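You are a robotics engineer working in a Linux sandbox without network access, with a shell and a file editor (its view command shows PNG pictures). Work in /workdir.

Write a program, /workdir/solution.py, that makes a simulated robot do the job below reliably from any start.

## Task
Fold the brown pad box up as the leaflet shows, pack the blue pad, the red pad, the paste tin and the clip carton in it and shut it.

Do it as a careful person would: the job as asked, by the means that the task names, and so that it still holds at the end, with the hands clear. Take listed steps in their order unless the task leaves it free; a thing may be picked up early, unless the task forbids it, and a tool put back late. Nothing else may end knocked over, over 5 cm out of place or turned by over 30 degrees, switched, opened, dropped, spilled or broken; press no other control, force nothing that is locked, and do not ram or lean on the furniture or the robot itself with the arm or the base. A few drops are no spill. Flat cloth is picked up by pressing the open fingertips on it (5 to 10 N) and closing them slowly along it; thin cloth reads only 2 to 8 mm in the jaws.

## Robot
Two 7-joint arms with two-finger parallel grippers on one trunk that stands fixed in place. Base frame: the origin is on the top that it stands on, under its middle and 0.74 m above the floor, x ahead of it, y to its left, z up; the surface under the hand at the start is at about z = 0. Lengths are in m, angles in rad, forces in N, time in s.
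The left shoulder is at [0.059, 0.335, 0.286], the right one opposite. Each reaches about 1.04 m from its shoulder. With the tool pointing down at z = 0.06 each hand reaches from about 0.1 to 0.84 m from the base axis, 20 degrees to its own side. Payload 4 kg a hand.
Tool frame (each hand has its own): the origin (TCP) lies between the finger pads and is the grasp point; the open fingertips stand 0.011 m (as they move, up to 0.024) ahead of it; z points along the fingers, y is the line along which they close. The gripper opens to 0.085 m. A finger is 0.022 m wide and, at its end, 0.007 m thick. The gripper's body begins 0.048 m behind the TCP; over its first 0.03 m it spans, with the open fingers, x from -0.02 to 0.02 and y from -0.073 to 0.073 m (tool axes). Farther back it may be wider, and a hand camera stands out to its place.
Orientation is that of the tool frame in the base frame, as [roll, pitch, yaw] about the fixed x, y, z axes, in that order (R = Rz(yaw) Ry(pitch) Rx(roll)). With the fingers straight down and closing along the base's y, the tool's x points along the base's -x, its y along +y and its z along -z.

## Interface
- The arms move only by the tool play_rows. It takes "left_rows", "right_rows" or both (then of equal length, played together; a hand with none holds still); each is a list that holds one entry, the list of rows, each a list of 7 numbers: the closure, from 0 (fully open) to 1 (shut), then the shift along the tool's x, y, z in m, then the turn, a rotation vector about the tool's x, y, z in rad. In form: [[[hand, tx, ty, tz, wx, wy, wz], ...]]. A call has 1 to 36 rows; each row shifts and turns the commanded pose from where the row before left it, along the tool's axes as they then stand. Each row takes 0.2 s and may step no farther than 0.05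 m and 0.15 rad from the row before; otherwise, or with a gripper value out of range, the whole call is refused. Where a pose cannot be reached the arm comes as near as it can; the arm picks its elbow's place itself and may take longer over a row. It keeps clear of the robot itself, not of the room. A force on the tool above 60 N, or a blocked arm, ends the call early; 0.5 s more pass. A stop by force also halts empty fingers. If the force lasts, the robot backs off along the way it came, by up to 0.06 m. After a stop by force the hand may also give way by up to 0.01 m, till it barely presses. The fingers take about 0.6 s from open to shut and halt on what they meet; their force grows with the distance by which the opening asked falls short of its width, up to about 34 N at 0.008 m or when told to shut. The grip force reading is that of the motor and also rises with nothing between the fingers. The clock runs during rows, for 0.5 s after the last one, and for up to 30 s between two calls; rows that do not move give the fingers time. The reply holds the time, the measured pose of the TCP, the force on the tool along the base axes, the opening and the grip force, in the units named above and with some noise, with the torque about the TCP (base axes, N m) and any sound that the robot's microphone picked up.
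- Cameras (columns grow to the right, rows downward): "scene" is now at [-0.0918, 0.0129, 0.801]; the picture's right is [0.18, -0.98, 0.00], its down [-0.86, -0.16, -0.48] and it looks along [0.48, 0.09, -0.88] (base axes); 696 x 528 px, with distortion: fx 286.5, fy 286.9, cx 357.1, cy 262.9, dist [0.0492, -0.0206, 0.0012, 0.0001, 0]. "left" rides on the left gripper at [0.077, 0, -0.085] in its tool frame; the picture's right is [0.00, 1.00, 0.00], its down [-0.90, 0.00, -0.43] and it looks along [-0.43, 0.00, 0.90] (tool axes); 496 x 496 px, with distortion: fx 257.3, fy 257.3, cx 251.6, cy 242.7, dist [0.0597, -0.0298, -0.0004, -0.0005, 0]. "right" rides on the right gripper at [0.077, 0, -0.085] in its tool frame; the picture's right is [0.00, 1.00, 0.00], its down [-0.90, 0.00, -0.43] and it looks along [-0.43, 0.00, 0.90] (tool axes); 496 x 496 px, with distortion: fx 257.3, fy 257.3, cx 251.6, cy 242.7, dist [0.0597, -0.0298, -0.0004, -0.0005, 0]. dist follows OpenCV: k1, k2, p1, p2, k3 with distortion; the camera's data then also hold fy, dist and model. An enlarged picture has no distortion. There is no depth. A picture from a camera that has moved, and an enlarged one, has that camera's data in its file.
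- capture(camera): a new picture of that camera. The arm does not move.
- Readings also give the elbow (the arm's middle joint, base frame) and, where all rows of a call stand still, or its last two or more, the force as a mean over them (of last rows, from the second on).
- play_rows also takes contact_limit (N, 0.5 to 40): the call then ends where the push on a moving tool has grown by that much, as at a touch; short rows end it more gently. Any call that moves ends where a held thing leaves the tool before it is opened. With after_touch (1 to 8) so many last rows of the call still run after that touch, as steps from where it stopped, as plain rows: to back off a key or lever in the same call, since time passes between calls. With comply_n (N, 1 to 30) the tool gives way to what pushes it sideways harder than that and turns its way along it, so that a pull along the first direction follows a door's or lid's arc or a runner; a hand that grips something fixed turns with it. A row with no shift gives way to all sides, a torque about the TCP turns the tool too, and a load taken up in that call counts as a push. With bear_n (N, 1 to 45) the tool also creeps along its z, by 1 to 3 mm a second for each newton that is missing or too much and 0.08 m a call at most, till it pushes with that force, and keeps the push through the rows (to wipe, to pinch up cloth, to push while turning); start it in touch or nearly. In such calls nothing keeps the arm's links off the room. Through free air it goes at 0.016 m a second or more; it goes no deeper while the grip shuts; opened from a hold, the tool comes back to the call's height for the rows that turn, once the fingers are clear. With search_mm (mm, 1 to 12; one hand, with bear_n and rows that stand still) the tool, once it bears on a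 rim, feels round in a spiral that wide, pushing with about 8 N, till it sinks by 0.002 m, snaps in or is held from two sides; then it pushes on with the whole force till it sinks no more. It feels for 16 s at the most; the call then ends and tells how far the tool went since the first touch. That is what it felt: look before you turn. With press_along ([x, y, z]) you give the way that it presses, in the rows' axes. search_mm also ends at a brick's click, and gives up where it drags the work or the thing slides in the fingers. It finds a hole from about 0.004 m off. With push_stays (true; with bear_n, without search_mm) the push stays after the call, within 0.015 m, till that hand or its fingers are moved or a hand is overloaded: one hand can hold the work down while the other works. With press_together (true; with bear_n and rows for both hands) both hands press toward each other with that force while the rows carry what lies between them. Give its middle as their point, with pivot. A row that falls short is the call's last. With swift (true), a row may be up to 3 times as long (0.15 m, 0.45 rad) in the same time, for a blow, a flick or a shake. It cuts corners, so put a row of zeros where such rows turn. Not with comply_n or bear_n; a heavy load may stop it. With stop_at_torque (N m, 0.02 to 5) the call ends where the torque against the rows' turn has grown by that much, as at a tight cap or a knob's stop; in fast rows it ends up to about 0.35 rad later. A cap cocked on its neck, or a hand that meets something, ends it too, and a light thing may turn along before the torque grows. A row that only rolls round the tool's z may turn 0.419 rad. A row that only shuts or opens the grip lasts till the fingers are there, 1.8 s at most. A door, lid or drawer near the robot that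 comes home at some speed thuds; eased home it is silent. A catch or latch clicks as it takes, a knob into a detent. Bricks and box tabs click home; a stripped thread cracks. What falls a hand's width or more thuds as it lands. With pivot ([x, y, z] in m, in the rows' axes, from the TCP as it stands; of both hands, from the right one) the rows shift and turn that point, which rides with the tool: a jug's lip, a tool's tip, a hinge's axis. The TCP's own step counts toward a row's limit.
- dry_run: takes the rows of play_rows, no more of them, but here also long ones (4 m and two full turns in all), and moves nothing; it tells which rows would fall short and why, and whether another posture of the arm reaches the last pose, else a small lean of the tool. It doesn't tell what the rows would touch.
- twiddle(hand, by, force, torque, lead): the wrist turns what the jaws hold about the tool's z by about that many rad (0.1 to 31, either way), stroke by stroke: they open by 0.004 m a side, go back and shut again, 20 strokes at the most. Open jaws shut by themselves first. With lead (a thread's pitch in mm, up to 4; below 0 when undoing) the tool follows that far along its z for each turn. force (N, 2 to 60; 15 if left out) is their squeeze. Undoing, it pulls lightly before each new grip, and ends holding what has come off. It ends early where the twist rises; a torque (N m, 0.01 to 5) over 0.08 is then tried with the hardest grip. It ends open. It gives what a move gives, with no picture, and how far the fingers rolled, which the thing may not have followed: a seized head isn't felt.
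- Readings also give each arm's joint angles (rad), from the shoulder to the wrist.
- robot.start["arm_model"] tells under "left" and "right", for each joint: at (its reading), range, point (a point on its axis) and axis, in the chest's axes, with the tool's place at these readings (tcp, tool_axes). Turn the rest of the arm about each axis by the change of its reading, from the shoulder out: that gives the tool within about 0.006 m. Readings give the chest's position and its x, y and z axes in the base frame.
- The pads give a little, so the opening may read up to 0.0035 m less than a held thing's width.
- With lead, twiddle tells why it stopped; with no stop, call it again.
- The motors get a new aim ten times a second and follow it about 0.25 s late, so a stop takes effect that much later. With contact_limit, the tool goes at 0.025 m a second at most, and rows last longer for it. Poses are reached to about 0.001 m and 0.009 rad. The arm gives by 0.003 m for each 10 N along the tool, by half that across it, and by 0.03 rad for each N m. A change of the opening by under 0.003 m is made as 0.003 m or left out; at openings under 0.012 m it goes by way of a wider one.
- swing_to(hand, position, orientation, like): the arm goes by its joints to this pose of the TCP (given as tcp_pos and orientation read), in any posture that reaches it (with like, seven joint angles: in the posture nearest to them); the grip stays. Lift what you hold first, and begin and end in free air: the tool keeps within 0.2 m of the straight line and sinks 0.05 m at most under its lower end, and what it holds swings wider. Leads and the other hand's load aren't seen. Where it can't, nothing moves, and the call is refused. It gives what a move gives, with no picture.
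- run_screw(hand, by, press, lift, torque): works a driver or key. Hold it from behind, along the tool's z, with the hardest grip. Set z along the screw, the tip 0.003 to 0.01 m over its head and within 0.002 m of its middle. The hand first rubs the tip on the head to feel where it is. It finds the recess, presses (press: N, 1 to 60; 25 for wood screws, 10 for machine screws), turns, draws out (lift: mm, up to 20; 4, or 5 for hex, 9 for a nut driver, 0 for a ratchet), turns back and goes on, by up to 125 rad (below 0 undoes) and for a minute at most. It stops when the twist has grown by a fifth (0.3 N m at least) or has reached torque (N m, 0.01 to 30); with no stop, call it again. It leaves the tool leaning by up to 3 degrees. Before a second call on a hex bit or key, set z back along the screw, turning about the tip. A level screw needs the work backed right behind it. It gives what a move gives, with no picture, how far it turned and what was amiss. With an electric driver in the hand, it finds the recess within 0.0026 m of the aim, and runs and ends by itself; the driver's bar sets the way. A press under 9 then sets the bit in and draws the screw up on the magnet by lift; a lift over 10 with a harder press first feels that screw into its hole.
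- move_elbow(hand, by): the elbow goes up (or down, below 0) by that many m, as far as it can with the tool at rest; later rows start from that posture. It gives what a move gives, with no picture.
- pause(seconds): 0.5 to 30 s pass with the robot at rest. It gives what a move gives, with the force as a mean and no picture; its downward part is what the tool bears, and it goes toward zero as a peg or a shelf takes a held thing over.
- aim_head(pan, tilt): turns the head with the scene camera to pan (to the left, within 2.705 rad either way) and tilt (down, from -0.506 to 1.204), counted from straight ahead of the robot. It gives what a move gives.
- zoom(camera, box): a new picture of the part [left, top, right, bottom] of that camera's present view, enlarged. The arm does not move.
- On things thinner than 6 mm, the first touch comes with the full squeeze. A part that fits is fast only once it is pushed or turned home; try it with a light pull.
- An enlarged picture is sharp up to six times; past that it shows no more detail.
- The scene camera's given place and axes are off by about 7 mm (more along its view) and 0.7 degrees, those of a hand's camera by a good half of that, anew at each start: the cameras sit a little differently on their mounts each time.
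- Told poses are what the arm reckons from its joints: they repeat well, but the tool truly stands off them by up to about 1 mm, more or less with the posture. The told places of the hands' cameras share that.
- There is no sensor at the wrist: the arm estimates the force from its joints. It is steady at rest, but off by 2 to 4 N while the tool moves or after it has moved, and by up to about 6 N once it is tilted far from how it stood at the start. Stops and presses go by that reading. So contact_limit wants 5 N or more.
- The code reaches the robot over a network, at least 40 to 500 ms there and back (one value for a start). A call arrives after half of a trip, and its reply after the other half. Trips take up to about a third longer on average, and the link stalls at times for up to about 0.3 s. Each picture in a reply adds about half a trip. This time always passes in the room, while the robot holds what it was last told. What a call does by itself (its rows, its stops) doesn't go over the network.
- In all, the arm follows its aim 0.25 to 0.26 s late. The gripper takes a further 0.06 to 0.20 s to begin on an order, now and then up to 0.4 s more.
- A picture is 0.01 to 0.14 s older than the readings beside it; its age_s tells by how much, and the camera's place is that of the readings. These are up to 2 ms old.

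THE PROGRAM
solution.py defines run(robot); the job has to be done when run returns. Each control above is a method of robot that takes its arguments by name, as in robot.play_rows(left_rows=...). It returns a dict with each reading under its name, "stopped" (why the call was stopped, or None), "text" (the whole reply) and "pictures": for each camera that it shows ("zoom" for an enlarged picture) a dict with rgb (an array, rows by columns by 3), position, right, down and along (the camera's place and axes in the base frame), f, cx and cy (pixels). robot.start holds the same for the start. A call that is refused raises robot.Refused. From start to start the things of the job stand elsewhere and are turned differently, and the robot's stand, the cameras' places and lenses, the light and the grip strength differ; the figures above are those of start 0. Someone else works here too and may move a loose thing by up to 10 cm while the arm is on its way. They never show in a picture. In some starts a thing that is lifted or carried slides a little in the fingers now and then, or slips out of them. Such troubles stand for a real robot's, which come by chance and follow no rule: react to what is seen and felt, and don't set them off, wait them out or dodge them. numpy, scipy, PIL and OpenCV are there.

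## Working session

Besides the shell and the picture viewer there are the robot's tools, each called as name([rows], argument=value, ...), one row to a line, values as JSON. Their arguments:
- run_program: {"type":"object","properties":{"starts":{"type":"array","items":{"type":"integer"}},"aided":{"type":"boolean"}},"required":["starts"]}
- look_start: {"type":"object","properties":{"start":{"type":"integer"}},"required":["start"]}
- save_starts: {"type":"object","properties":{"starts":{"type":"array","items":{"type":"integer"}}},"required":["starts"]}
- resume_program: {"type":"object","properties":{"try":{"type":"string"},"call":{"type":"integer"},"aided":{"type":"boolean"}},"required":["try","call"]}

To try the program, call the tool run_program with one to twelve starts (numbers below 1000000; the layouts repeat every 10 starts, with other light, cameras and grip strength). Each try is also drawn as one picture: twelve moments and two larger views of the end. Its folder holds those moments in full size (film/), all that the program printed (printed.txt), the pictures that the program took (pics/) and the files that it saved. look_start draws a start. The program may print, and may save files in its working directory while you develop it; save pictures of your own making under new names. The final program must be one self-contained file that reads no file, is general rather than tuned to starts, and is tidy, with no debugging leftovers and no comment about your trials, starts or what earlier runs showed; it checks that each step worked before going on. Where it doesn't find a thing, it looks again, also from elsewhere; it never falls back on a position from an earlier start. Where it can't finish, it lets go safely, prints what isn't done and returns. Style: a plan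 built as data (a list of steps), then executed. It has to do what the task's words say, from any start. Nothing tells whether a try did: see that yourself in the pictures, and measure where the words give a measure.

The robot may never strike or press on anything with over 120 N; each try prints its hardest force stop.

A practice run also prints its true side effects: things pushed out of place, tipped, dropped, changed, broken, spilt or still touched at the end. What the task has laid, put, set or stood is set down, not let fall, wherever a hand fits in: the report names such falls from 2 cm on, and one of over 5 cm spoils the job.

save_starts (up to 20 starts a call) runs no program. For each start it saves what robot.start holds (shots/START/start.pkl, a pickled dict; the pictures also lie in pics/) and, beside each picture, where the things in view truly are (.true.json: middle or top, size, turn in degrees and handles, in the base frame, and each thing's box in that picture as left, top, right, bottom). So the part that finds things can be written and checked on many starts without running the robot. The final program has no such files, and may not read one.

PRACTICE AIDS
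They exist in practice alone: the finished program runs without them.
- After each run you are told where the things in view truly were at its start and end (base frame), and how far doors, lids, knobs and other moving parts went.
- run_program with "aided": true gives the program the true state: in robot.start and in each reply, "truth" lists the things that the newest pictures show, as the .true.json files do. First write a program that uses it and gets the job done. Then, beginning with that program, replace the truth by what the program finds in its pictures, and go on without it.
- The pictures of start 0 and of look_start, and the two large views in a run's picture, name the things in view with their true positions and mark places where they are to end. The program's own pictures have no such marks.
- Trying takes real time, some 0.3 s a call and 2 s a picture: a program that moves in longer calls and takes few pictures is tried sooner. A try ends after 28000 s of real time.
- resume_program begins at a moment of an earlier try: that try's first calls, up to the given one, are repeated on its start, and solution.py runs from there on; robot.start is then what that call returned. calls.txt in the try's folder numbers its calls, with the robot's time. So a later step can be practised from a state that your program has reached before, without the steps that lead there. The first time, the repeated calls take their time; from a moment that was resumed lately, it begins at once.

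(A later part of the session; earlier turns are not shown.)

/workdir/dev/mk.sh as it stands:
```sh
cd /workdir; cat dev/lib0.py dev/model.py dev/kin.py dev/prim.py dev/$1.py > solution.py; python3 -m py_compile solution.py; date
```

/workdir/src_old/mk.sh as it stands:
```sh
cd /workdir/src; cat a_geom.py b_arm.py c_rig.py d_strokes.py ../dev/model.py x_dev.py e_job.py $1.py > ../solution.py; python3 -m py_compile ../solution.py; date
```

run_program(starts=[13,17], aided=true)

```text
start 13: the program ran to its end; ended at 2330 s after 864 calls; force stops 0; side effects: none; picture: runs/047_start13/film.png
truly, at the start (base frame, m): brown pad box middle [0.077, -0.127, 0.002], turned 51.0 degrees; blue pad middle [0.344, -0.049, 0.021], turned 51.0 degrees; brown pad box inside top [0.075, -0.126, 0.003], turned 51.0 degrees; red pad middle [0.286, 0.001, 0.021], turned 46.0 degrees; paste tin middle [0.226, 0.053, 0.023], turned 57.0 degrees; clip carton middle [0.169, 0.102, 0.023], turned 53.0 degrees; pad kit board middle [0.256, 0.027, 0.006], turned 49.0 degrees; brown pad box inner wall middle [0.182, -0.212, 0.002], turned to -0.0 degrees (shut 90.0, open 0.0); brown pad box right front ear middle [0.233, -0.073, 0.002], turned to -0.0 degrees (shut 90.0, open 0.0); brown pad box wall top middle [0.163, -0.197, 0.002], turned to -0.0 degrees (shut 90.0, open 0.0); brown pad box front wall middle [0.144, -0.181, 0.002], turned to -0.0 degrees (shut 90.0, open 0.0)
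truly, at the end (base frame, m): brown pad box middle [-0.175, -0.174, 0.002], turned 135.0 degrees; blue pad middle [0.344, -0.049, 0.021], turned 51.0 degrees; brown pad box inside top [-0.176, -0.176, 0.003], turned 135.0 degrees; red pad middle [0.286, 0.001, 0.021], turned 46.0 degrees; paste tin middle [0.226, 0.053, 0.023], turned 57.0 degrees; clip carton middle [0.169, 0.102, 0.023], turned 53.0 degrees; brown pad box right side middle [-0.26, -0.089, 0.023], turned to 84.1 degrees (shut 90.0, open 0.0); brown pad box right back ear middle [-0.289, -0.152, 0.025], turned to 81.2 degrees (shut 90.0, open 0.0); brown pad box right front ear middle [-0.193, -0.058, 0.026], turned to 71.8 degrees (shut 90.0, open 0.0); brown pad box back wall middle [-0.235, -0.235, 0.002], turned to 0.0 degrees (shut 90.0, open 0.0); brown pad box right lid wing middle [-0.386, -0.202, 0.002], turned to 0.6 degrees (shut 90.0, open 0.0); brown pad box front wall middle [-0.114, -0.114, 0.002], turned to 0.6 degrees (shut 90.0, open 0.0); brown pad box lid middle [-0.292, -0.292, 0.002], turned to -0.0 degrees (shut 90.0, open 0.0); brown pad box wall top middle [-0.096, -0.096, 0.002], turned to -0.3 degrees (shut 90.0, open 0.0); brown pad box inner wall middle [-0.079, -0.079, 0.002], turned to 0.5 degrees (shut 90.0, open 0.0); pad box leaflet middle [-0.263, 0.151, 0.133], turned 41.0 degrees
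truly, parts that move: brown pad box inner wall turns from 90 (shut) to 0 (open) degrees: -0 at the start, -0 to 4 on the way, 0.5 at the end; brown pad box right front ear turns from 90 (shut) to 0 (open) degrees: -0 at the start, -38 to 142.7 on the way, 71.8 at the end; brown pad box wall top turns from 90 (shut) to 0 (open) degrees: -0 at the start, -0.3 to 5.6 on the way, -0.3 at the end; brown pad box front wall turns from 90 (shut) to 0 (open) degrees: -0 at the start, -12.7 to 1.1 on the way, 0.6 at the end; brown pad box back wall turns from 90 (shut) to 0 (open) degrees: -0 at the start, -1.3 to 3.4 on the way, 0 at the end; brown pad box left side turns from 90 (shut) to 0 (open) degrees: 0 at the start, 0 to 152.9 on the way, 85.1 at the end; brown pad box left back ear turns from 90 (shut) to 0 (open) degrees: 0 at the start, -48.2 to 30.9 on the way, 6 at the end; brown pad box lid turns from 90 (shut) to 0 (open) degrees: -0 at the start, -0.3 to 1.5 on the way, -0 at the end
raise Failed("the arms find no way to the box")
<run_path>.Failed: the arms find no way to the box
----------------------------------------------------------------------------------------------------------------------------------------------------------------------------------------------------------------------------------------------------------------------------------------------------------------------------------------------------------------------------------------------------------------------------------------------------------------------------------------------------------------------------------------------------------------------------------------------------------------------------------------------------------------------------------------------------------------------------------------------------------------------------------------------------------------------------------------------------------------------------------------------------------------------------------------------------------------------------------------------------------------------------------------------------------------------------------------------------------------------------------------------------------------------------------------------------------------------------------------------------------------------------------------------------------------------------------------------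--------------------------------------------------------------------------------------------------------------------------------------------------------------------------------------------------------------------------------------------------------------------------------------------------------------------------------------------------------------------------------------------------------------------------------------------------------------------------------------------------------------------------------------------------------------------------------------------------------------------------------------------------------------------------------------------------------------------------------------------------------------------------------------------------------------------------------------------------------------------------------------------------------------------------------------------------------------------------------------------------------------------------------------------------------------------------------------------------------------------------------------------------

start 17: the program ran to its end; ended at 2603 s after 912 calls; force stops 0; side effects: none; picture: runs/047_start17/film.png
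truly, at the start (base frame, m): brown pad box middle [0.021, -0.182, 0.002], turned 43.0 degrees; blue pad middle [0.354, -0.043, 0.021], turned 50.0 degrees; brown pad box inside top [0.02, -0.181, 0.003], turned 43.0 degrees; red pad middle [0.297, 0.009, 0.021], turned 45.0 degrees; paste tin middle [0.238, 0.062, 0.023], turned 56.0 degrees; clip carton middle [0.183, 0.113, 0.023], turned 52.0 degrees; pad kit board middle [0.268, 0.035, 0.006], turned 48.0 degrees; brown pad box inner wall middle [0.113, -0.281, 0.002], turned to -0.0 degrees (shut 90.0, open 0.0)
truly, at the end (base frame, m): brown pad box middle [-0.175, -0.175, 0.002], turned 135.0 degrees; blue pad middle [0.354, -0.043, 0.021], turned 50.0 degrees; red pad middle [0.297, 0.009, 0.021], turned 45.0 degrees; paste tin middle [0.238, 0.062, 0.023], turned 56.0 degrees; clip carton middle [0.183, 0.113, 0.023], turned 52.0 degrees; brown pad box left front ear middle [-0.028, -0.199, 0.023], turned to 2.7 degrees (shut 90.0, open 0.0); brown pad box left side middle [-0.09, -0.262, 0.023], turned to 83.6 degrees (shut 90.0, open 0.0); brown pad box front wall middle [-0.115, -0.115, 0.002], turned to 0.2 degrees (shut 90.0, open 0.0); brown pad box wall top middle [-0.097, -0.097, 0.002], turned to 1.0 degrees (shut 90.0, open 0.0); brown pad box inner wall middle [-0.08, -0.08, 0.003], turned to 1.2 degrees (shut 90.0, open 0.0); brown pad box left back ear middle [-0.143, -0.327, 0.022], turned to -21.3 degrees (shut 90.0, open 0.0); brown pad box back wall middle [-0.236, -0.236, 0.002], turned to -0.0 degrees (shut 90.0, open 0.0); brown pad box right side middle [-0.261, -0.09, 0.023], turned to 84.5 degrees (shut 90.0, open 0.0); brown pad box left lid wing middle [-0.203, -0.387,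 0.002], turned to 0.3 degrees (shut 90.0, open 0.0); brown pad box lid middle [-0.293, -0.293, 0.002], turned to -0.0 degrees (shut 90.0, open 0.0); brown pad box right back ear middle [-0.326, -0.142, 0.022], turned to -21.5 degrees (shut 90.0, open 0.0)
truly, parts that move: brown pad box inner wall turns from 90 (shut) to 0 (open) degrees: -0 at the start, -0 to 3.9 on the way, 1.2 at the end; brown pad box right front ear turns from 90 (shut) to 0 (open) degrees: -0 at the start, -51.9 to 142.8 on the way, 72.2 at the end; brown pad box right side turns from 90 (shut) to 0 (open) degrees: 0 at the start, 0 to 153.7 on the way, 84.5 at the end; brown pad box right back ear turns from 90 (shut) to 0 (open) degrees: 0 at the start, -51.9 to 0.2 on the way, -21.5 at the end; brown pad box right lid wing turns from 90 (shut) to 0 (open) degrees: 0 at the start, 0 to 0.1 on the way, 0.1 at the end; brown pad box front wall turns from 90 (shut) to 0 (open) degrees: -0 at the start, -13.8 to 0.3 on the way, 0.2 at the end; brown pad box wall top turns from 90 (shut) to 0 (open) degrees: -0 at the start, -0 to 6.6 on the way, 1 at the end; brown pad box back wall turns from 90 (shut) to 0 (open) degrees: -0 at the start, -0 to 3.7 on the way, -0 at the end
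raise Failed("the arms find no way to the box")
<run_path>.Failed: the arms find no way to the box
---------------------------------------------------------------------------------------------------------------------------------------------------------------------------------------------------------------------------------------------------------------------------------------------------------------------------------------------------------------------------------------------------------------------------------------------------------------------------------------------------------------------------------------------------------------------------------------------------------------------------------------------------------------------------------------------------------------------------------------------------------------------------------------------------------------------------------------------------------------------------------------------------------------------------------------------------------------------------------------------------------------------------------------------------------------------------------------------------------------------------------------------------------------------------------------------------------------------------------------------------------------------------------------------------------------------------------------------------------------------------------------------------------------------------------------------------------------------------------------------------------------------------------------------------------------------------------------------------------------------------------------------------------------------------------------------------------------------------------------------------------------------------------------------------------------------------------------------------------------------------------------------------------------------------------------------------------------------------------------------------------------------------------------------------------------------------------------------------------------------------------------------------------------------------------------------------------------------------------------------------------------------------------------------------------------------------------------------------------------------------------------------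---------------------------------------------------------------------------------------------------
```

```bash
cd /workdir; for s in 13 17; do grep -E "^==|REST|^slide|^place|STOP|dry|swing off|costs|BAD|>>" runs/047_start$s/printed.txt | cut -c1-200 | uniq -c | head -48; grep -c refused runs/047_start$s/printed.txt; echo; done
```

```text
      1 place [-0.175 -0.175 45.003] cost 7.3 guess 4.0 [0.6 1.4 0.6 0.7 0.3 1.  1.4 1.9 0.6 0.9 0.2 0.4 2.9 4.1 0.7 0.8 0.7 1.3 1.2] 100 1765 16s
      1 slide [ 0.077 -0.127 -0.681] -> [-0.175 -0.175  0.785] [('right', (-0.085, -0.138)), ('left', (0.085, 0.09))] 2.7
      1    dry left hand would fall short: row 8, 9 (row 8: the arm would meet the other arm; short by 0.022 m and 0.0 rad; no clear posture reaches the last pose from here; it does with the tool turned by [-
      1 slide [ 0.077 -0.127 -0.681] -> [-0.175 -0.175  0.785] [('right', (-0.085, -0.138)), ('left', (0.085, 0.09))] 2.7
      1    dry left hand would fall short: row 8, 9 (row 8: the arm would meet the other arm; short by 0.005 m and 0.0 rad; no clear posture reaches the last pose from here; it does with the tool turned by [-
      1 slide [ 0.077 -0.127 -0.681] -> [-0.125 -0.169  0.33 ] [('left', (0.135, 0)), ('right', (-0.14, -0.09))] 4.4
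      1 slide [-0.089 -0.16   0.017] -> [-0.175 -0.175  0.785] [('left', (0.085, 0)), ('right', (-0.2, 0))] 1.0
      1 slide [-0.154 -0.185  0.436] -> [-0.175 -0.175  0.785] [('left', (0, 0.138)), ('right', (-0.2, -0.09))] 1.2
      1    swing off like by 0.26 [-0.166 -0.728  0.428  1.443  0.677  1.765 -0.108] [ 0.094 -0.794  0.334  1.439  0.851  1.942 -0.299]
      1    swing off like by 0.59 [ 3.009 -0.559 -1.674  2.059  1.239  1.686 -0.272] [ 2.954 -1.05  -1.214  2.064  0.966  1.095  0.041]
      1    swing off like by 1.53 [ 2.587 -0.443 -0.496  1.871  1.71   2.007 -0.7  ] [ 1.06  -1.034 -0.335  1.875  0.561  0.577 -0.075]
      1    swing off like by 1.55 [ 1.14  -0.702  0.138  1.588 -1.009  1.785  0.887] [ 2.692 -0.727 -0.085  1.585  0.281  1.24  -0.332]
      1    swing off like by 0.89 [ 2.117 -0.81   0.848  1.161 -0.325  1.155  0.424] [ 2.529 -1.015  0.348  1.146  0.564  1.22  -0.127]
      1 slide [-0.154 -0.185  0.436] -> [-0.175 -0.175  0.785] [('right', (-0.2, 0)), ('left', (0.085, 0))] 1.2
      1 slide [-0.166 -0.182  0.576] -> [-0.175 -0.175  0.785] [('left', (0.085, 0)), ('right', (-0.2, 0))] 0.9
      1 slide [-0.17  -0.181  0.681] -> [-0.175 -0.175  0.785] [('right', (-0.14, 0.09)), ('left', (0.135, -0.09))] 0.7
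      1    swing off like by 0.54 [ 2.025 -0.504 -0.51   1.236  0.897  0.37   0.023] [ 1.83  -0.56  -0.476  1.24   0.359  0.28   0.408]
      1    swing off like by 0.38 [ 1.885 -0.742 -0.492  1.121  0.92   0.309  0.031] [ 1.792 -0.777 -0.414  1.127  0.542  0.238  0.289]
      1    swing off like by 2.59 [-1.03   0.372  1.328  1.054  2.471  1.086  0.115] [ 1.558 -1.051 -0.317  1.018  0.187  0.106  0.556]
      1 == 0 fold the left side up #199
      1   costs ['1.3', '1.3', '1.5', '1.6', '1.6']
      1    swing off like by 2.59 [0.283 0.436 1.99  1.07  1.543 1.962 1.892] [ 2.869 -0.804 -0.598  1.033  0.631  1.437  2.176]
      1    swing off like by 0.50 [ 0.382 -0.564  0.3    1.091 -0.182  1.096  1.011] [ 0.736 -0.61   0.191  1.089  0.316  1.111  0.721]
      1   REST    lS83 lfe-19 lbe-19 | lag [0 0 0] F [ 0 -1 -1] w0 | -0.174 -0.185 41 t0 #272 575s
      1 == 1 fold the right side up #272
      1   costs ['1.7', '1.8', '1.9', '1.9', '1.9']
      1    swing off like by 2.76 [ 0.806 -0.712  0.592  1.885  1.548 -1.765  0.133] [ 2.816 -1.048 -0.295  1.864  1.183  0.99   1.145]
      1    swing off like by 0.16 [ 2.794 -0.374 -0.168  1.419  0.101  1.934 -2.107] [ 2.954 -0.367 -0.105  1.421  0.142  1.942 -2.189]
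      1   REST    rS85 lfe-19 rfe-24 lbe-19 rbe-22 | lag [0 0 0] F [-2 -3  2] w0 | -0.177 -0.185 42 t0 #356 800s
      1 == 2 turn the left front ear in #356
      1   costs ['0.9', '0.9', '0.9', '0.9', '1.0']
      1   REST    lfe72 rfe-24 lbe-19 rbe-22 | lag [0 0 0] F [ 0 -1 -1] w0 | -0.177 -0.185 42 t0 #381 848s
      1 == 3 turn the right front ear in #381
      1   costs ['1.7', '1.7', '2.1', '2.8', '2.9']
      1    swing off like by 2.88 [ 1.403  0.665 -3.032  2.026 -1.354 -1.892  1.843] [ 2.437 -0.821 -0.154  2.026  0.078  0.286 -0.157]
      1   REST    I1 rfe2 lbe-14 rbe-22 | lag [0 0 0] F [-1  0  0] w0 | -0.189 -0.185 40 t0 #434 1016s
      1    BAD {'right front ear': 2.5}
      1 == 4 turn the left back ear in #434
      1 slide [-0.189 -0.185  0.699] -> [-0.175 -0.175  0.785] [('right', (0.03, 0.119, 0.03))] 0.1
      1 slide [-0.189 -0.185  0.699] -> [-0.175 -0.175  0.785] [('right', (0, 0.119, 0.03))] 0.1
      1   costs ['0.7', '0.7', '0.8', '0.8', '0.9']
      1    swing off like by 0.17 [-0.869 -0.031  0.691  1.55  -0.134  1.127  0.469] [-0.697 -0.045  0.849  1.559 -0.113  1.12   0.455]
      1    swing off like by 0.19 [ 2.726  0.026 -0.157  1.78  -0.517  0.874 -0.497] [ 2.908  0.021  0.033  1.789 -0.534  0.876 -0.479]
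      1    swing off like by 0.54 [ 2.641 -0.798 -0.41   1.855  0.326  0.789 -0.436] [ 2.316 -0.9   -0.329  1.864 -0.218  0.762  0.078]
      1    STOP stopped (left hand): the arm was blocked; the commanded pose is now the measured one
      1     >> the left forearm leant on something, up to 34 N
      1     >> stopped (left hand): the arm was blocked; the commanded pose is now the measured one
      1    swing off like by 0.39 [ 2.782  1.08   1.506  1.684  2.07  -1.115 -0.302] [ 2.954  0.694  1.333  1.493  2.259 -1.198 -0.662]
47

      1    swing off like by 0.19 [ 0.126 -0.026  0.703  1.833  1.096 -0.143 -0.105] [-0.065 -0.016  0.519  1.825  1.142 -0.15  -0.157]
      1 place [-0.175 -0.175 45.003] cost 6.7 guess 3.8 [0.7 1.4 0.5 0.7 0.5 1.  1.4 1.8 0.6 0.9 0.2 0.4 2.7 4.1 0.7 0.8 0.7 1.4 1. ] 138 2035 27s
      1 slide [ 0.021 -0.182 -0.82 ] -> [-0.175 -0.175  0.785] [('left', (0.0, 0.09)), ('right', (-0.085, -0.138))] 2.5
      1    dry left hand would fall short: row 7, 8, 9 (row 7: the arm would meet the other arm; short by 0.01 m and 0.0 rad; no clear posture reaches the last pose from here; it does with the tool turned by 
      1 slide [ 0.021 -0.182 -0.82 ] -> [-0.175 -0.175  0.785] [('right', (-0.085, -0.138)), ('left', (0.0, 0.09))] 2.5
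      1    dry left hand would fall short: row 7, 8, 9 (row 7: the arm would meet the other arm; short by 0.01 m and 0.0 rad; no clear posture reaches the last pose from here; it does with the tool turned by 
      1 slide [ 0.021 -0.182 -0.82 ] -> [-0.126 -0.177  0.384] [('right', (-0.085, -0.138)), ('left', (0.0, 0.09))] 4.3
      1    swing off like by 0.20 [ 2.299 -0.01  -0.061  2.426 -0.946  0.031  0.335] [ 2.499 -0.016  0.142  2.431 -0.933  0.034  0.327]
      1     >> left hand out of reach, approached as far as the arm can: row 1 (row 1: the arm would meet the other arm; short by 0.008 m and 0.0 rad)
      1 slide [-0.09  -0.168  0.025] -> [-0.175 -0.175  0.785] [('left', (0.085, 0)), ('right', (-0.24, 0))] 1.0
      1    swing off like by 1.69 [ 2.084 -0.393 -0.984  1.37   2.279  1.836  0.773] [ 0.884 -1.019 -0.179  1.391  0.589  0.539  0.959]
      1 slide [-0.158 -0.183  0.524] -> [-0.175 -0.175  0.785] [('right', (-0.2, 0.09)), ('left', (0.135, -0.09))] 0.8
      1 slide [-0.169 -0.185  0.698] -> [-0.175 -0.175  0.785] [('left', (0.135, -0.09)), ('right', (-0.14, 0.09))] 0.6
      1    swing off like by 0.15 [ 2.391 -0.298 -0.225  1.239  1.953  1.887  0.061] [ 2.545 -0.29  -0.157  1.245  2.034  1.942  0.083]
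      1    swing off like by 0.16 [ 1.148 -0.037  0.042  1.454  0.983  1.573  0.237] [ 0.986 -0.034 -0.113  1.452  0.977  1.567  0.24 ]
      1 == 0 fold the left side up #172
      1   costs ['1.0', '1.1', '1.3', '1.3', '1.4']
      1    swing off like by 0.57 [ 1.88  -0.616 -0.309  1.285  0.599  1.527  1.061] [ 1.323 -0.702 -0.15   1.286  0.03   1.383  1.51 ]
      1    swing off like by 0.58 [ 0.367 -0.85   0.745  1.255 -0.604  1.367  0.983] [ 0.701 -1.011  0.4    1.247 -0.019  1.234  0.579]
      1    swing off like by 0.18 [ 0.827 -0.487  1.199  1.504  1.51   0.464  0.168] [ 0.942 -0.61   1.108  1.503  1.663  0.646  0.162]
      1   REST    lS84 lfe-29 lbe-29 | lag [ 0 -1  1] F [2 0 1] w0 | -0.172 -0.186 41 t0 #246 473s
      1 == 1 fold the right side up #246
      1   costs ['1.7', '1.9', '1.9', '1.9', '1.9']
      1    swing off like by 0.68 [ 1.056 -0.634  1.037  1.511 -0.661  1.335  2.391] [ 1.452 -0.958  0.707  1.507  0.015  1.138  1.825]
      1    swing off like by 0.71 [ 1.306 -0.712  0.96   1.405  0.197  1.222  1.227] [ 1.763 -1.021  0.537  1.394  0.904  1.544  0.694]
      1    swing off like by 0.27 [ 1.246  0.026 -0.841  2.424  0.658  1.428  0.74 ] [ 1.514  0.011 -0.569  2.431  0.651  1.42   0.754]
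      1   REST    rS84 lfe-29 rfe-23 lbe-29 rbe-21 | lag [0 0 0] F [1 0 1] w0 | -0.175 -0.186 41 t0 #314 614s
      1 == 2 turn the left front ear in #314
      1   costs ['0.8', '0.8', '0.8', '0.9', '1.0']
      1   REST    lfe72 rfe-23 lbe-29 rbe-21 | lag [0 0 0] F [-3  0  1] w0 | -0.175 -0.186 41 t0 #334 635s
      1 == 3 turn the right front ear in #334
      1   costs ['1.7', '1.7', '1.9', '2.0', '2.0']
      1   REST    I1 rfe3 lbe-21 rbe-21 | lag [-1  0  0] F [0 1 0] w0 | -0.188 -0.188 39 t0 #355 662s
      1    BAD {'right front ear': 2.8}
      1 == 4 turn the left back ear in #355
      1 slide [-0.188 -0.188  0.672] -> [-0.175 -0.175  0.785] [('right', (-0.03, 0.119, 0.03))] 0.1
      1   costs ['0.7', '0.8', '0.8', '0.9', '0.9']
      1    swing off like by 2.82 [ 0.559  0.621  2.827  2.025  1.541  1.824 -0.525] [ 1.678 -1.09   0.011  2.011 -0.774  0.692  1.474]
      1    swing off like by 0.19 [ 1.347 -0.014  0.213  1.408  0.246  1.597  1.18 ] [ 1.155 -0.01   0.025  1.407  0.244  1.591  1.179]
      1    swing off like by 0.18 [ 0.531  0.031 -0.199  1.056 -0.541  0.71   0.094] [ 0.358  0.037 -0.383  1.053 -0.517  0.702  0.086]
      1    swing off like by 1.01 [ 0.396 -0.675  0.267  1.77  -1.478  1.777  1.705] [ 1.409 -0.839  0.169  1.768 -0.797  0.909  1.311]
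      1    swing off like by 2.47 [ 1.796  0.504 -2.845  1.826 -0.246 -0.719  2.794] [ 2.954 -0.634 -0.371  1.825  0.48  -0.891  0.911]
      1    swing off like by 0.87 [ 1.861 -0.689 -1.079  1.943  1.524  1.321  2.084] [ 1.331 -1.234 -0.624  1.95   0.745  0.451  2.598]
      1    swing off like by 1.03 [ 2.154 -0.749 -0.602  1.326  0.386  0.173  1.684] [ 2.019 -0.812 -0.511  1.332 -0.646  0.189  2.577]
      1    swing off like by 1.15 [ 1.176 -0.588  0.876  1.264 -1.176  1.616  1.031] [ 1.933 -0.935  0.308  1.255 -0.03   1.125  0.363]
      1    swing off like by 2.40 [ 2.698 -0.501 -0.504  1.532 -2.672 -1.196  2.813] [ 1.845 -0.769 -0.394  1.536 -0.475  1.2    0.496]
      1    swing off like by 0.41 [ 2.37  -0.733 -0.431  1.459 -1.497 -0.311  2.115] [ 1.978 -0.842 -0.267  1.469 -1.502  0.097  1.78 ]
      1    swing off like by 1.54 [ 2.651 -0.581 -0.696  1.414  0.525  1.997 -0.737] [ 1.249 -0.967  0.11   1.436 -0.452  1.942  0.8  ]
49
```

View /workdir/runs/047_start13/film.png

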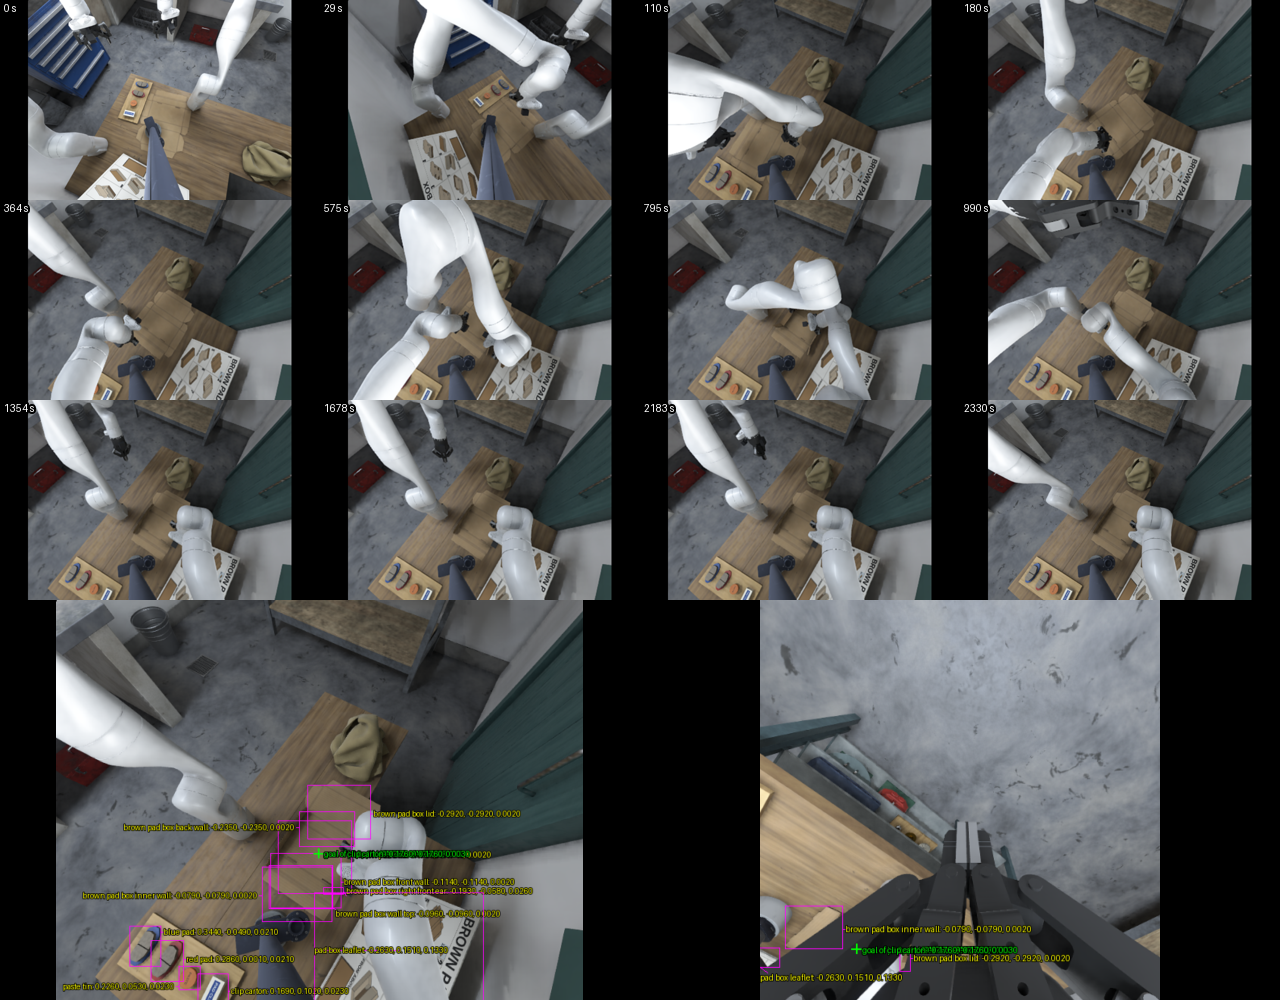

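```bash
cd /workdir; ls; wc -l src/*.py dev/*.py; cat src/mk.sh; cat src/a_geom.py
```

```text
__pycache__
dev
pics
runs
shots
solution.py
src
src_old
start0
   170 src/a_geom.py
   263 src/b_arm.py
   207 src/c_rig.py
   271 src/c_sight.py
   657 src/d_strokes.py
   277 src/e_job.py
    18 src/m1.py
    14 src/m2.py
     7 src/m3.py
    18 src/m4.py
    16 src/m5.py
    72 src/x_dev.py
    25 dev/e1.py
    25 dev/e2.py
    41 dev/e3.py
    29 dev/e4.py
    29 dev/e5.py
    31 dev/e6.py
    17 dev/e7.py
    29 dev/e8.py
    20 dev/e9.py
    14 dev/env.py
    13 dev/fake.py
    92 dev/kin.py
    94 dev/lib0.py
    29 dev/maps.py
     1 dev/model.py
    12 dev/mont.py
    13 dev/pano.py
    16 dev/pano2.py
    12 dev/pano3.py
    11 dev/place.py
    21 dev/place2.py
    17 dev/place3.py
    12 dev/place4.py
   112 dev/prim.py
    52 dev/search.py
     6 dev/search2.py
    12 dev/t.py
    18 dev/vis.py
  2793 total
cd /workdir/src; cat a_geom.py b_arm.py c_rig.py c_sight.py d_strokes.py ../dev/model.py x_dev.py e_job.py $1.py > ../solution.py; python3 -m py_compile ../solution.py; date
"""Fold a die-cut mailer box, pack it and shut it with two arms."""
import heapq
import itertools
from collections import namedtuple

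import cv2
import numpy as np
from scipy import fft, ndimage
from scipy.spatial import ConvexHull
from scipy.spatial.transform import Rotation

# ---------------------------------------------------------------- geometry

AHEAD, LEFT, UP = np.eye(3)
HANDS = ("left", "right")
OTHER = {"left": "right", "right": "left"}
rad = np.deg2rad
norm = np.linalg.norm


class Failed(Exception):
    """A step could not be done."""


class Stuck(Failed):
    """One try at a step went wrong."""


def unit(v):
    v = np.asarray(v, float)
    return v / np.maximum(norm(v, axis=-1, keepdims=True), 1e-12)


def turn(axis, angle):
    return Rotation.from_rotvec(unit(axis) * angle).as_matrix()


def wrap(angle):
    return (angle + np.pi) % (2 * np.pi) - np.pi


def tool_axes(z, x):
    """Orientation with the fingers along z and the camera's side toward x."""
    z = unit(z)
    x = unit(x - z * (x @ z))
    return np.column_stack([x, np.cross(z, x), z])


def leaning(toward, degrees, camera):
    """Fingers down, the wrist tipped toward a level direction."""
    upright = tool_axes(-UP, camera)
    return turn(np.cross(UP, toward), rad(degrees)) @ upright


def level(angle):
    return np.array([np.cos(angle), np.sin(angle), 0.0])


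def to_segment(points, a, b):
    along = np.clip((points - a) @ (b - a) / ((b - a) @ (b - a)), 0, 1)
    return norm(points - a - along[..., None] * (b - a), axis=-1)


def gap(centres, radii, others, other_radii):
    """Smallest gap between each set of spheres (..., n, 3) and some other spheres (m, 3)."""
    if not len(others) or not len(centres):
        return np.full(centres.shape[:-2], 1.0)
    a, b = centres.reshape(-1, 3).astype(np.float32), others.astype(np.float32)
    square = (a * a).sum(1)[:, None] + (b * b).sum(1) - 2 * a @ b.T
    nearest = (np.sqrt(np.maximum(square, 0)) - np.float32(other_radii)).min(1)
    return (nearest.reshape(centres.shape[:-1]) - radii).min(-1)


def fill(outline, step):
    """Points along a convex outline and on a grid inside it."""
    outline = np.asarray(outline, float)
    points = [np.linspace(a, b, int(norm(b - a) / step) + 1, endpoint=False)
              for a, b in zip(outline, np.roll(outline, -1, 0))]
    low, high = outline.min(0), outline.max(0)
    axes = [np.linspace(a, b, int((b - a) / step) + 2)[1:-1] for a, b in zip(low, high)]
    points.append(np.array(list(itertools.product(*axes))).reshape(-1, 2))
    return np.vstack(points)


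# ---------------------------------------------------------------- the box
# Flat coordinates of the blank: v toward the front wall, u to the left, from the middle of the base.

CARD = 0.003
Panel = namedtuple("Panel", "parent hinge out outline")


def strip(v0, u0, v1, u1):
    return [(v0, -u0), (v1, -u1), (v1, u1), (v0, u0)]


def blank_panels():
    panels = {
        "base": Panel(None, (0, 0), (1, 0), strip(-0.064, 0.119, 0.064, 0.119)),
        "front": Panel("base", (0.064, 0), (1, 0), strip(0.064, 0.12, 0.1075, 0.12)),
        "rim": Panel("front", (0.1075, 0), (1, 0), strip(0.1075, 0.116, 0.1137, 0.116)),
        "inner": Panel("rim", (0.1137, 0), (1, 0), strip(0.1137, 0.116, 0.1545, 0.113)),
        "back": Panel("base", (-0.064, 0), (-1, 0), strip(-0.064, 0.119, -0.107, 0.119)),
        "lid": Panel("back", (-0.107, 0), (-1, 0), strip(-0.107, 0.1145, -0.2245, 0.1145)),
        "tuck": Panel("lid", (-0.2245, 0), (-1, 0), strip(-0.2245, 0.109, -0.259, 0.098)),
    }
    for name, s in (("left", 1), ("right", -1)):
        def mirrored(*corners):
            return [(v, s * u) for v, u in corners]
        side = name + " side"
        panels[side] = Panel("base", (0, s * 0.119), (0, s), mirrored(
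            (-0.061, 0.119), (0.061, 0.119), (0.061, 0.161), (-0.061, 0.161)))
        panels[name + " front ear"] = Panel(side, (0.061, s * 0.119), (1, 0), mirrored(
            (0.061, 0.122), (0.116, 0.122), (0.116, 0.15), (0.096, 0.1595), (0.061, 0.1595)))
        panels[name + " back ear"] = Panel(side, (-0.061, s * 0.119), (-1, 0), mirrored(
            (-0.061, 0.122), (-0.1105, 0.122), (-0.1105, 0.15), (-0.09, 0.1595), (-0.061, 0.1595)))
        panels[name + " wing"] = Panel("lid", (-0.1775, s * 0.1145), (0, s), mirrored(
            (-0.112, 0.1145), (-0.217, 0.1145), (-0.204, 0.1495), (-0.151, 0.1495)))
    return panels


PANELS = blank_panels()
PANEL_POINTS = {name: fill(panel.outline, 0.02) for name, panel in PANELS.items()}


class Box:
    """Where the box lies (x, y, heading of its front) and how far each crease is folded, in degrees."""

    def __init__(self, place, folds=None):
        self.place = np.array(place, float)
        self.folds = dict(dict.fromkeys(PANELS, 0.0), **(folds or {}))

    def moved(self, place):
        return Box(place, self.folds)

    def folded(self, folds):
        return Box(self.place, dict(self.folds, **folds))

    def frame(self, name="base"):
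        """Rotation and shift that take a panel's flat coordinates to the robot's base frame."""
        panel = PANELS[name]
        if panel.parent is None:
            return turn(UP, self.place[2]), np.array([self.place[0], self.place[1], 0.0])
        rotation, shift = self.frame(panel.parent)
        hinge = np.array([*panel.hinge, CARD / 2])
        fold = turn(np.cross([*panel.out, 0], UP), rad(self.folds[name]))
        return rotation @ fold, shift + rotation @ (hinge - fold @ hinge)

    def at(self, v, u, z=0.0, name="base"):
        rotation, shift = self.frame(name)
        return rotation @ np.array([v, u, z]) + shift

    def way(self, v, u, z=0.0, name="base"):
        return self.frame(name)[0] @ np.array([v, u, z], float)

    def local(self, point):
        rotation, shift = self.frame()
        return (point - shift) @ rotation

    def spread(self, name, flat, z=CARD / 2):
        rotation, shift = self.frame(name)
        return np.column_stack([flat, np.full(len(flat), z)]) @ rotation.T + shift

    def points(self, without=()):
        return np.vstack([self.spread(name, flat) for name, flat in PANEL_POINTS.items() if name not in without])

    def standing(self, without=()):
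        points = self.points(without)
        return points[points[:, 2] > 0.008]
```

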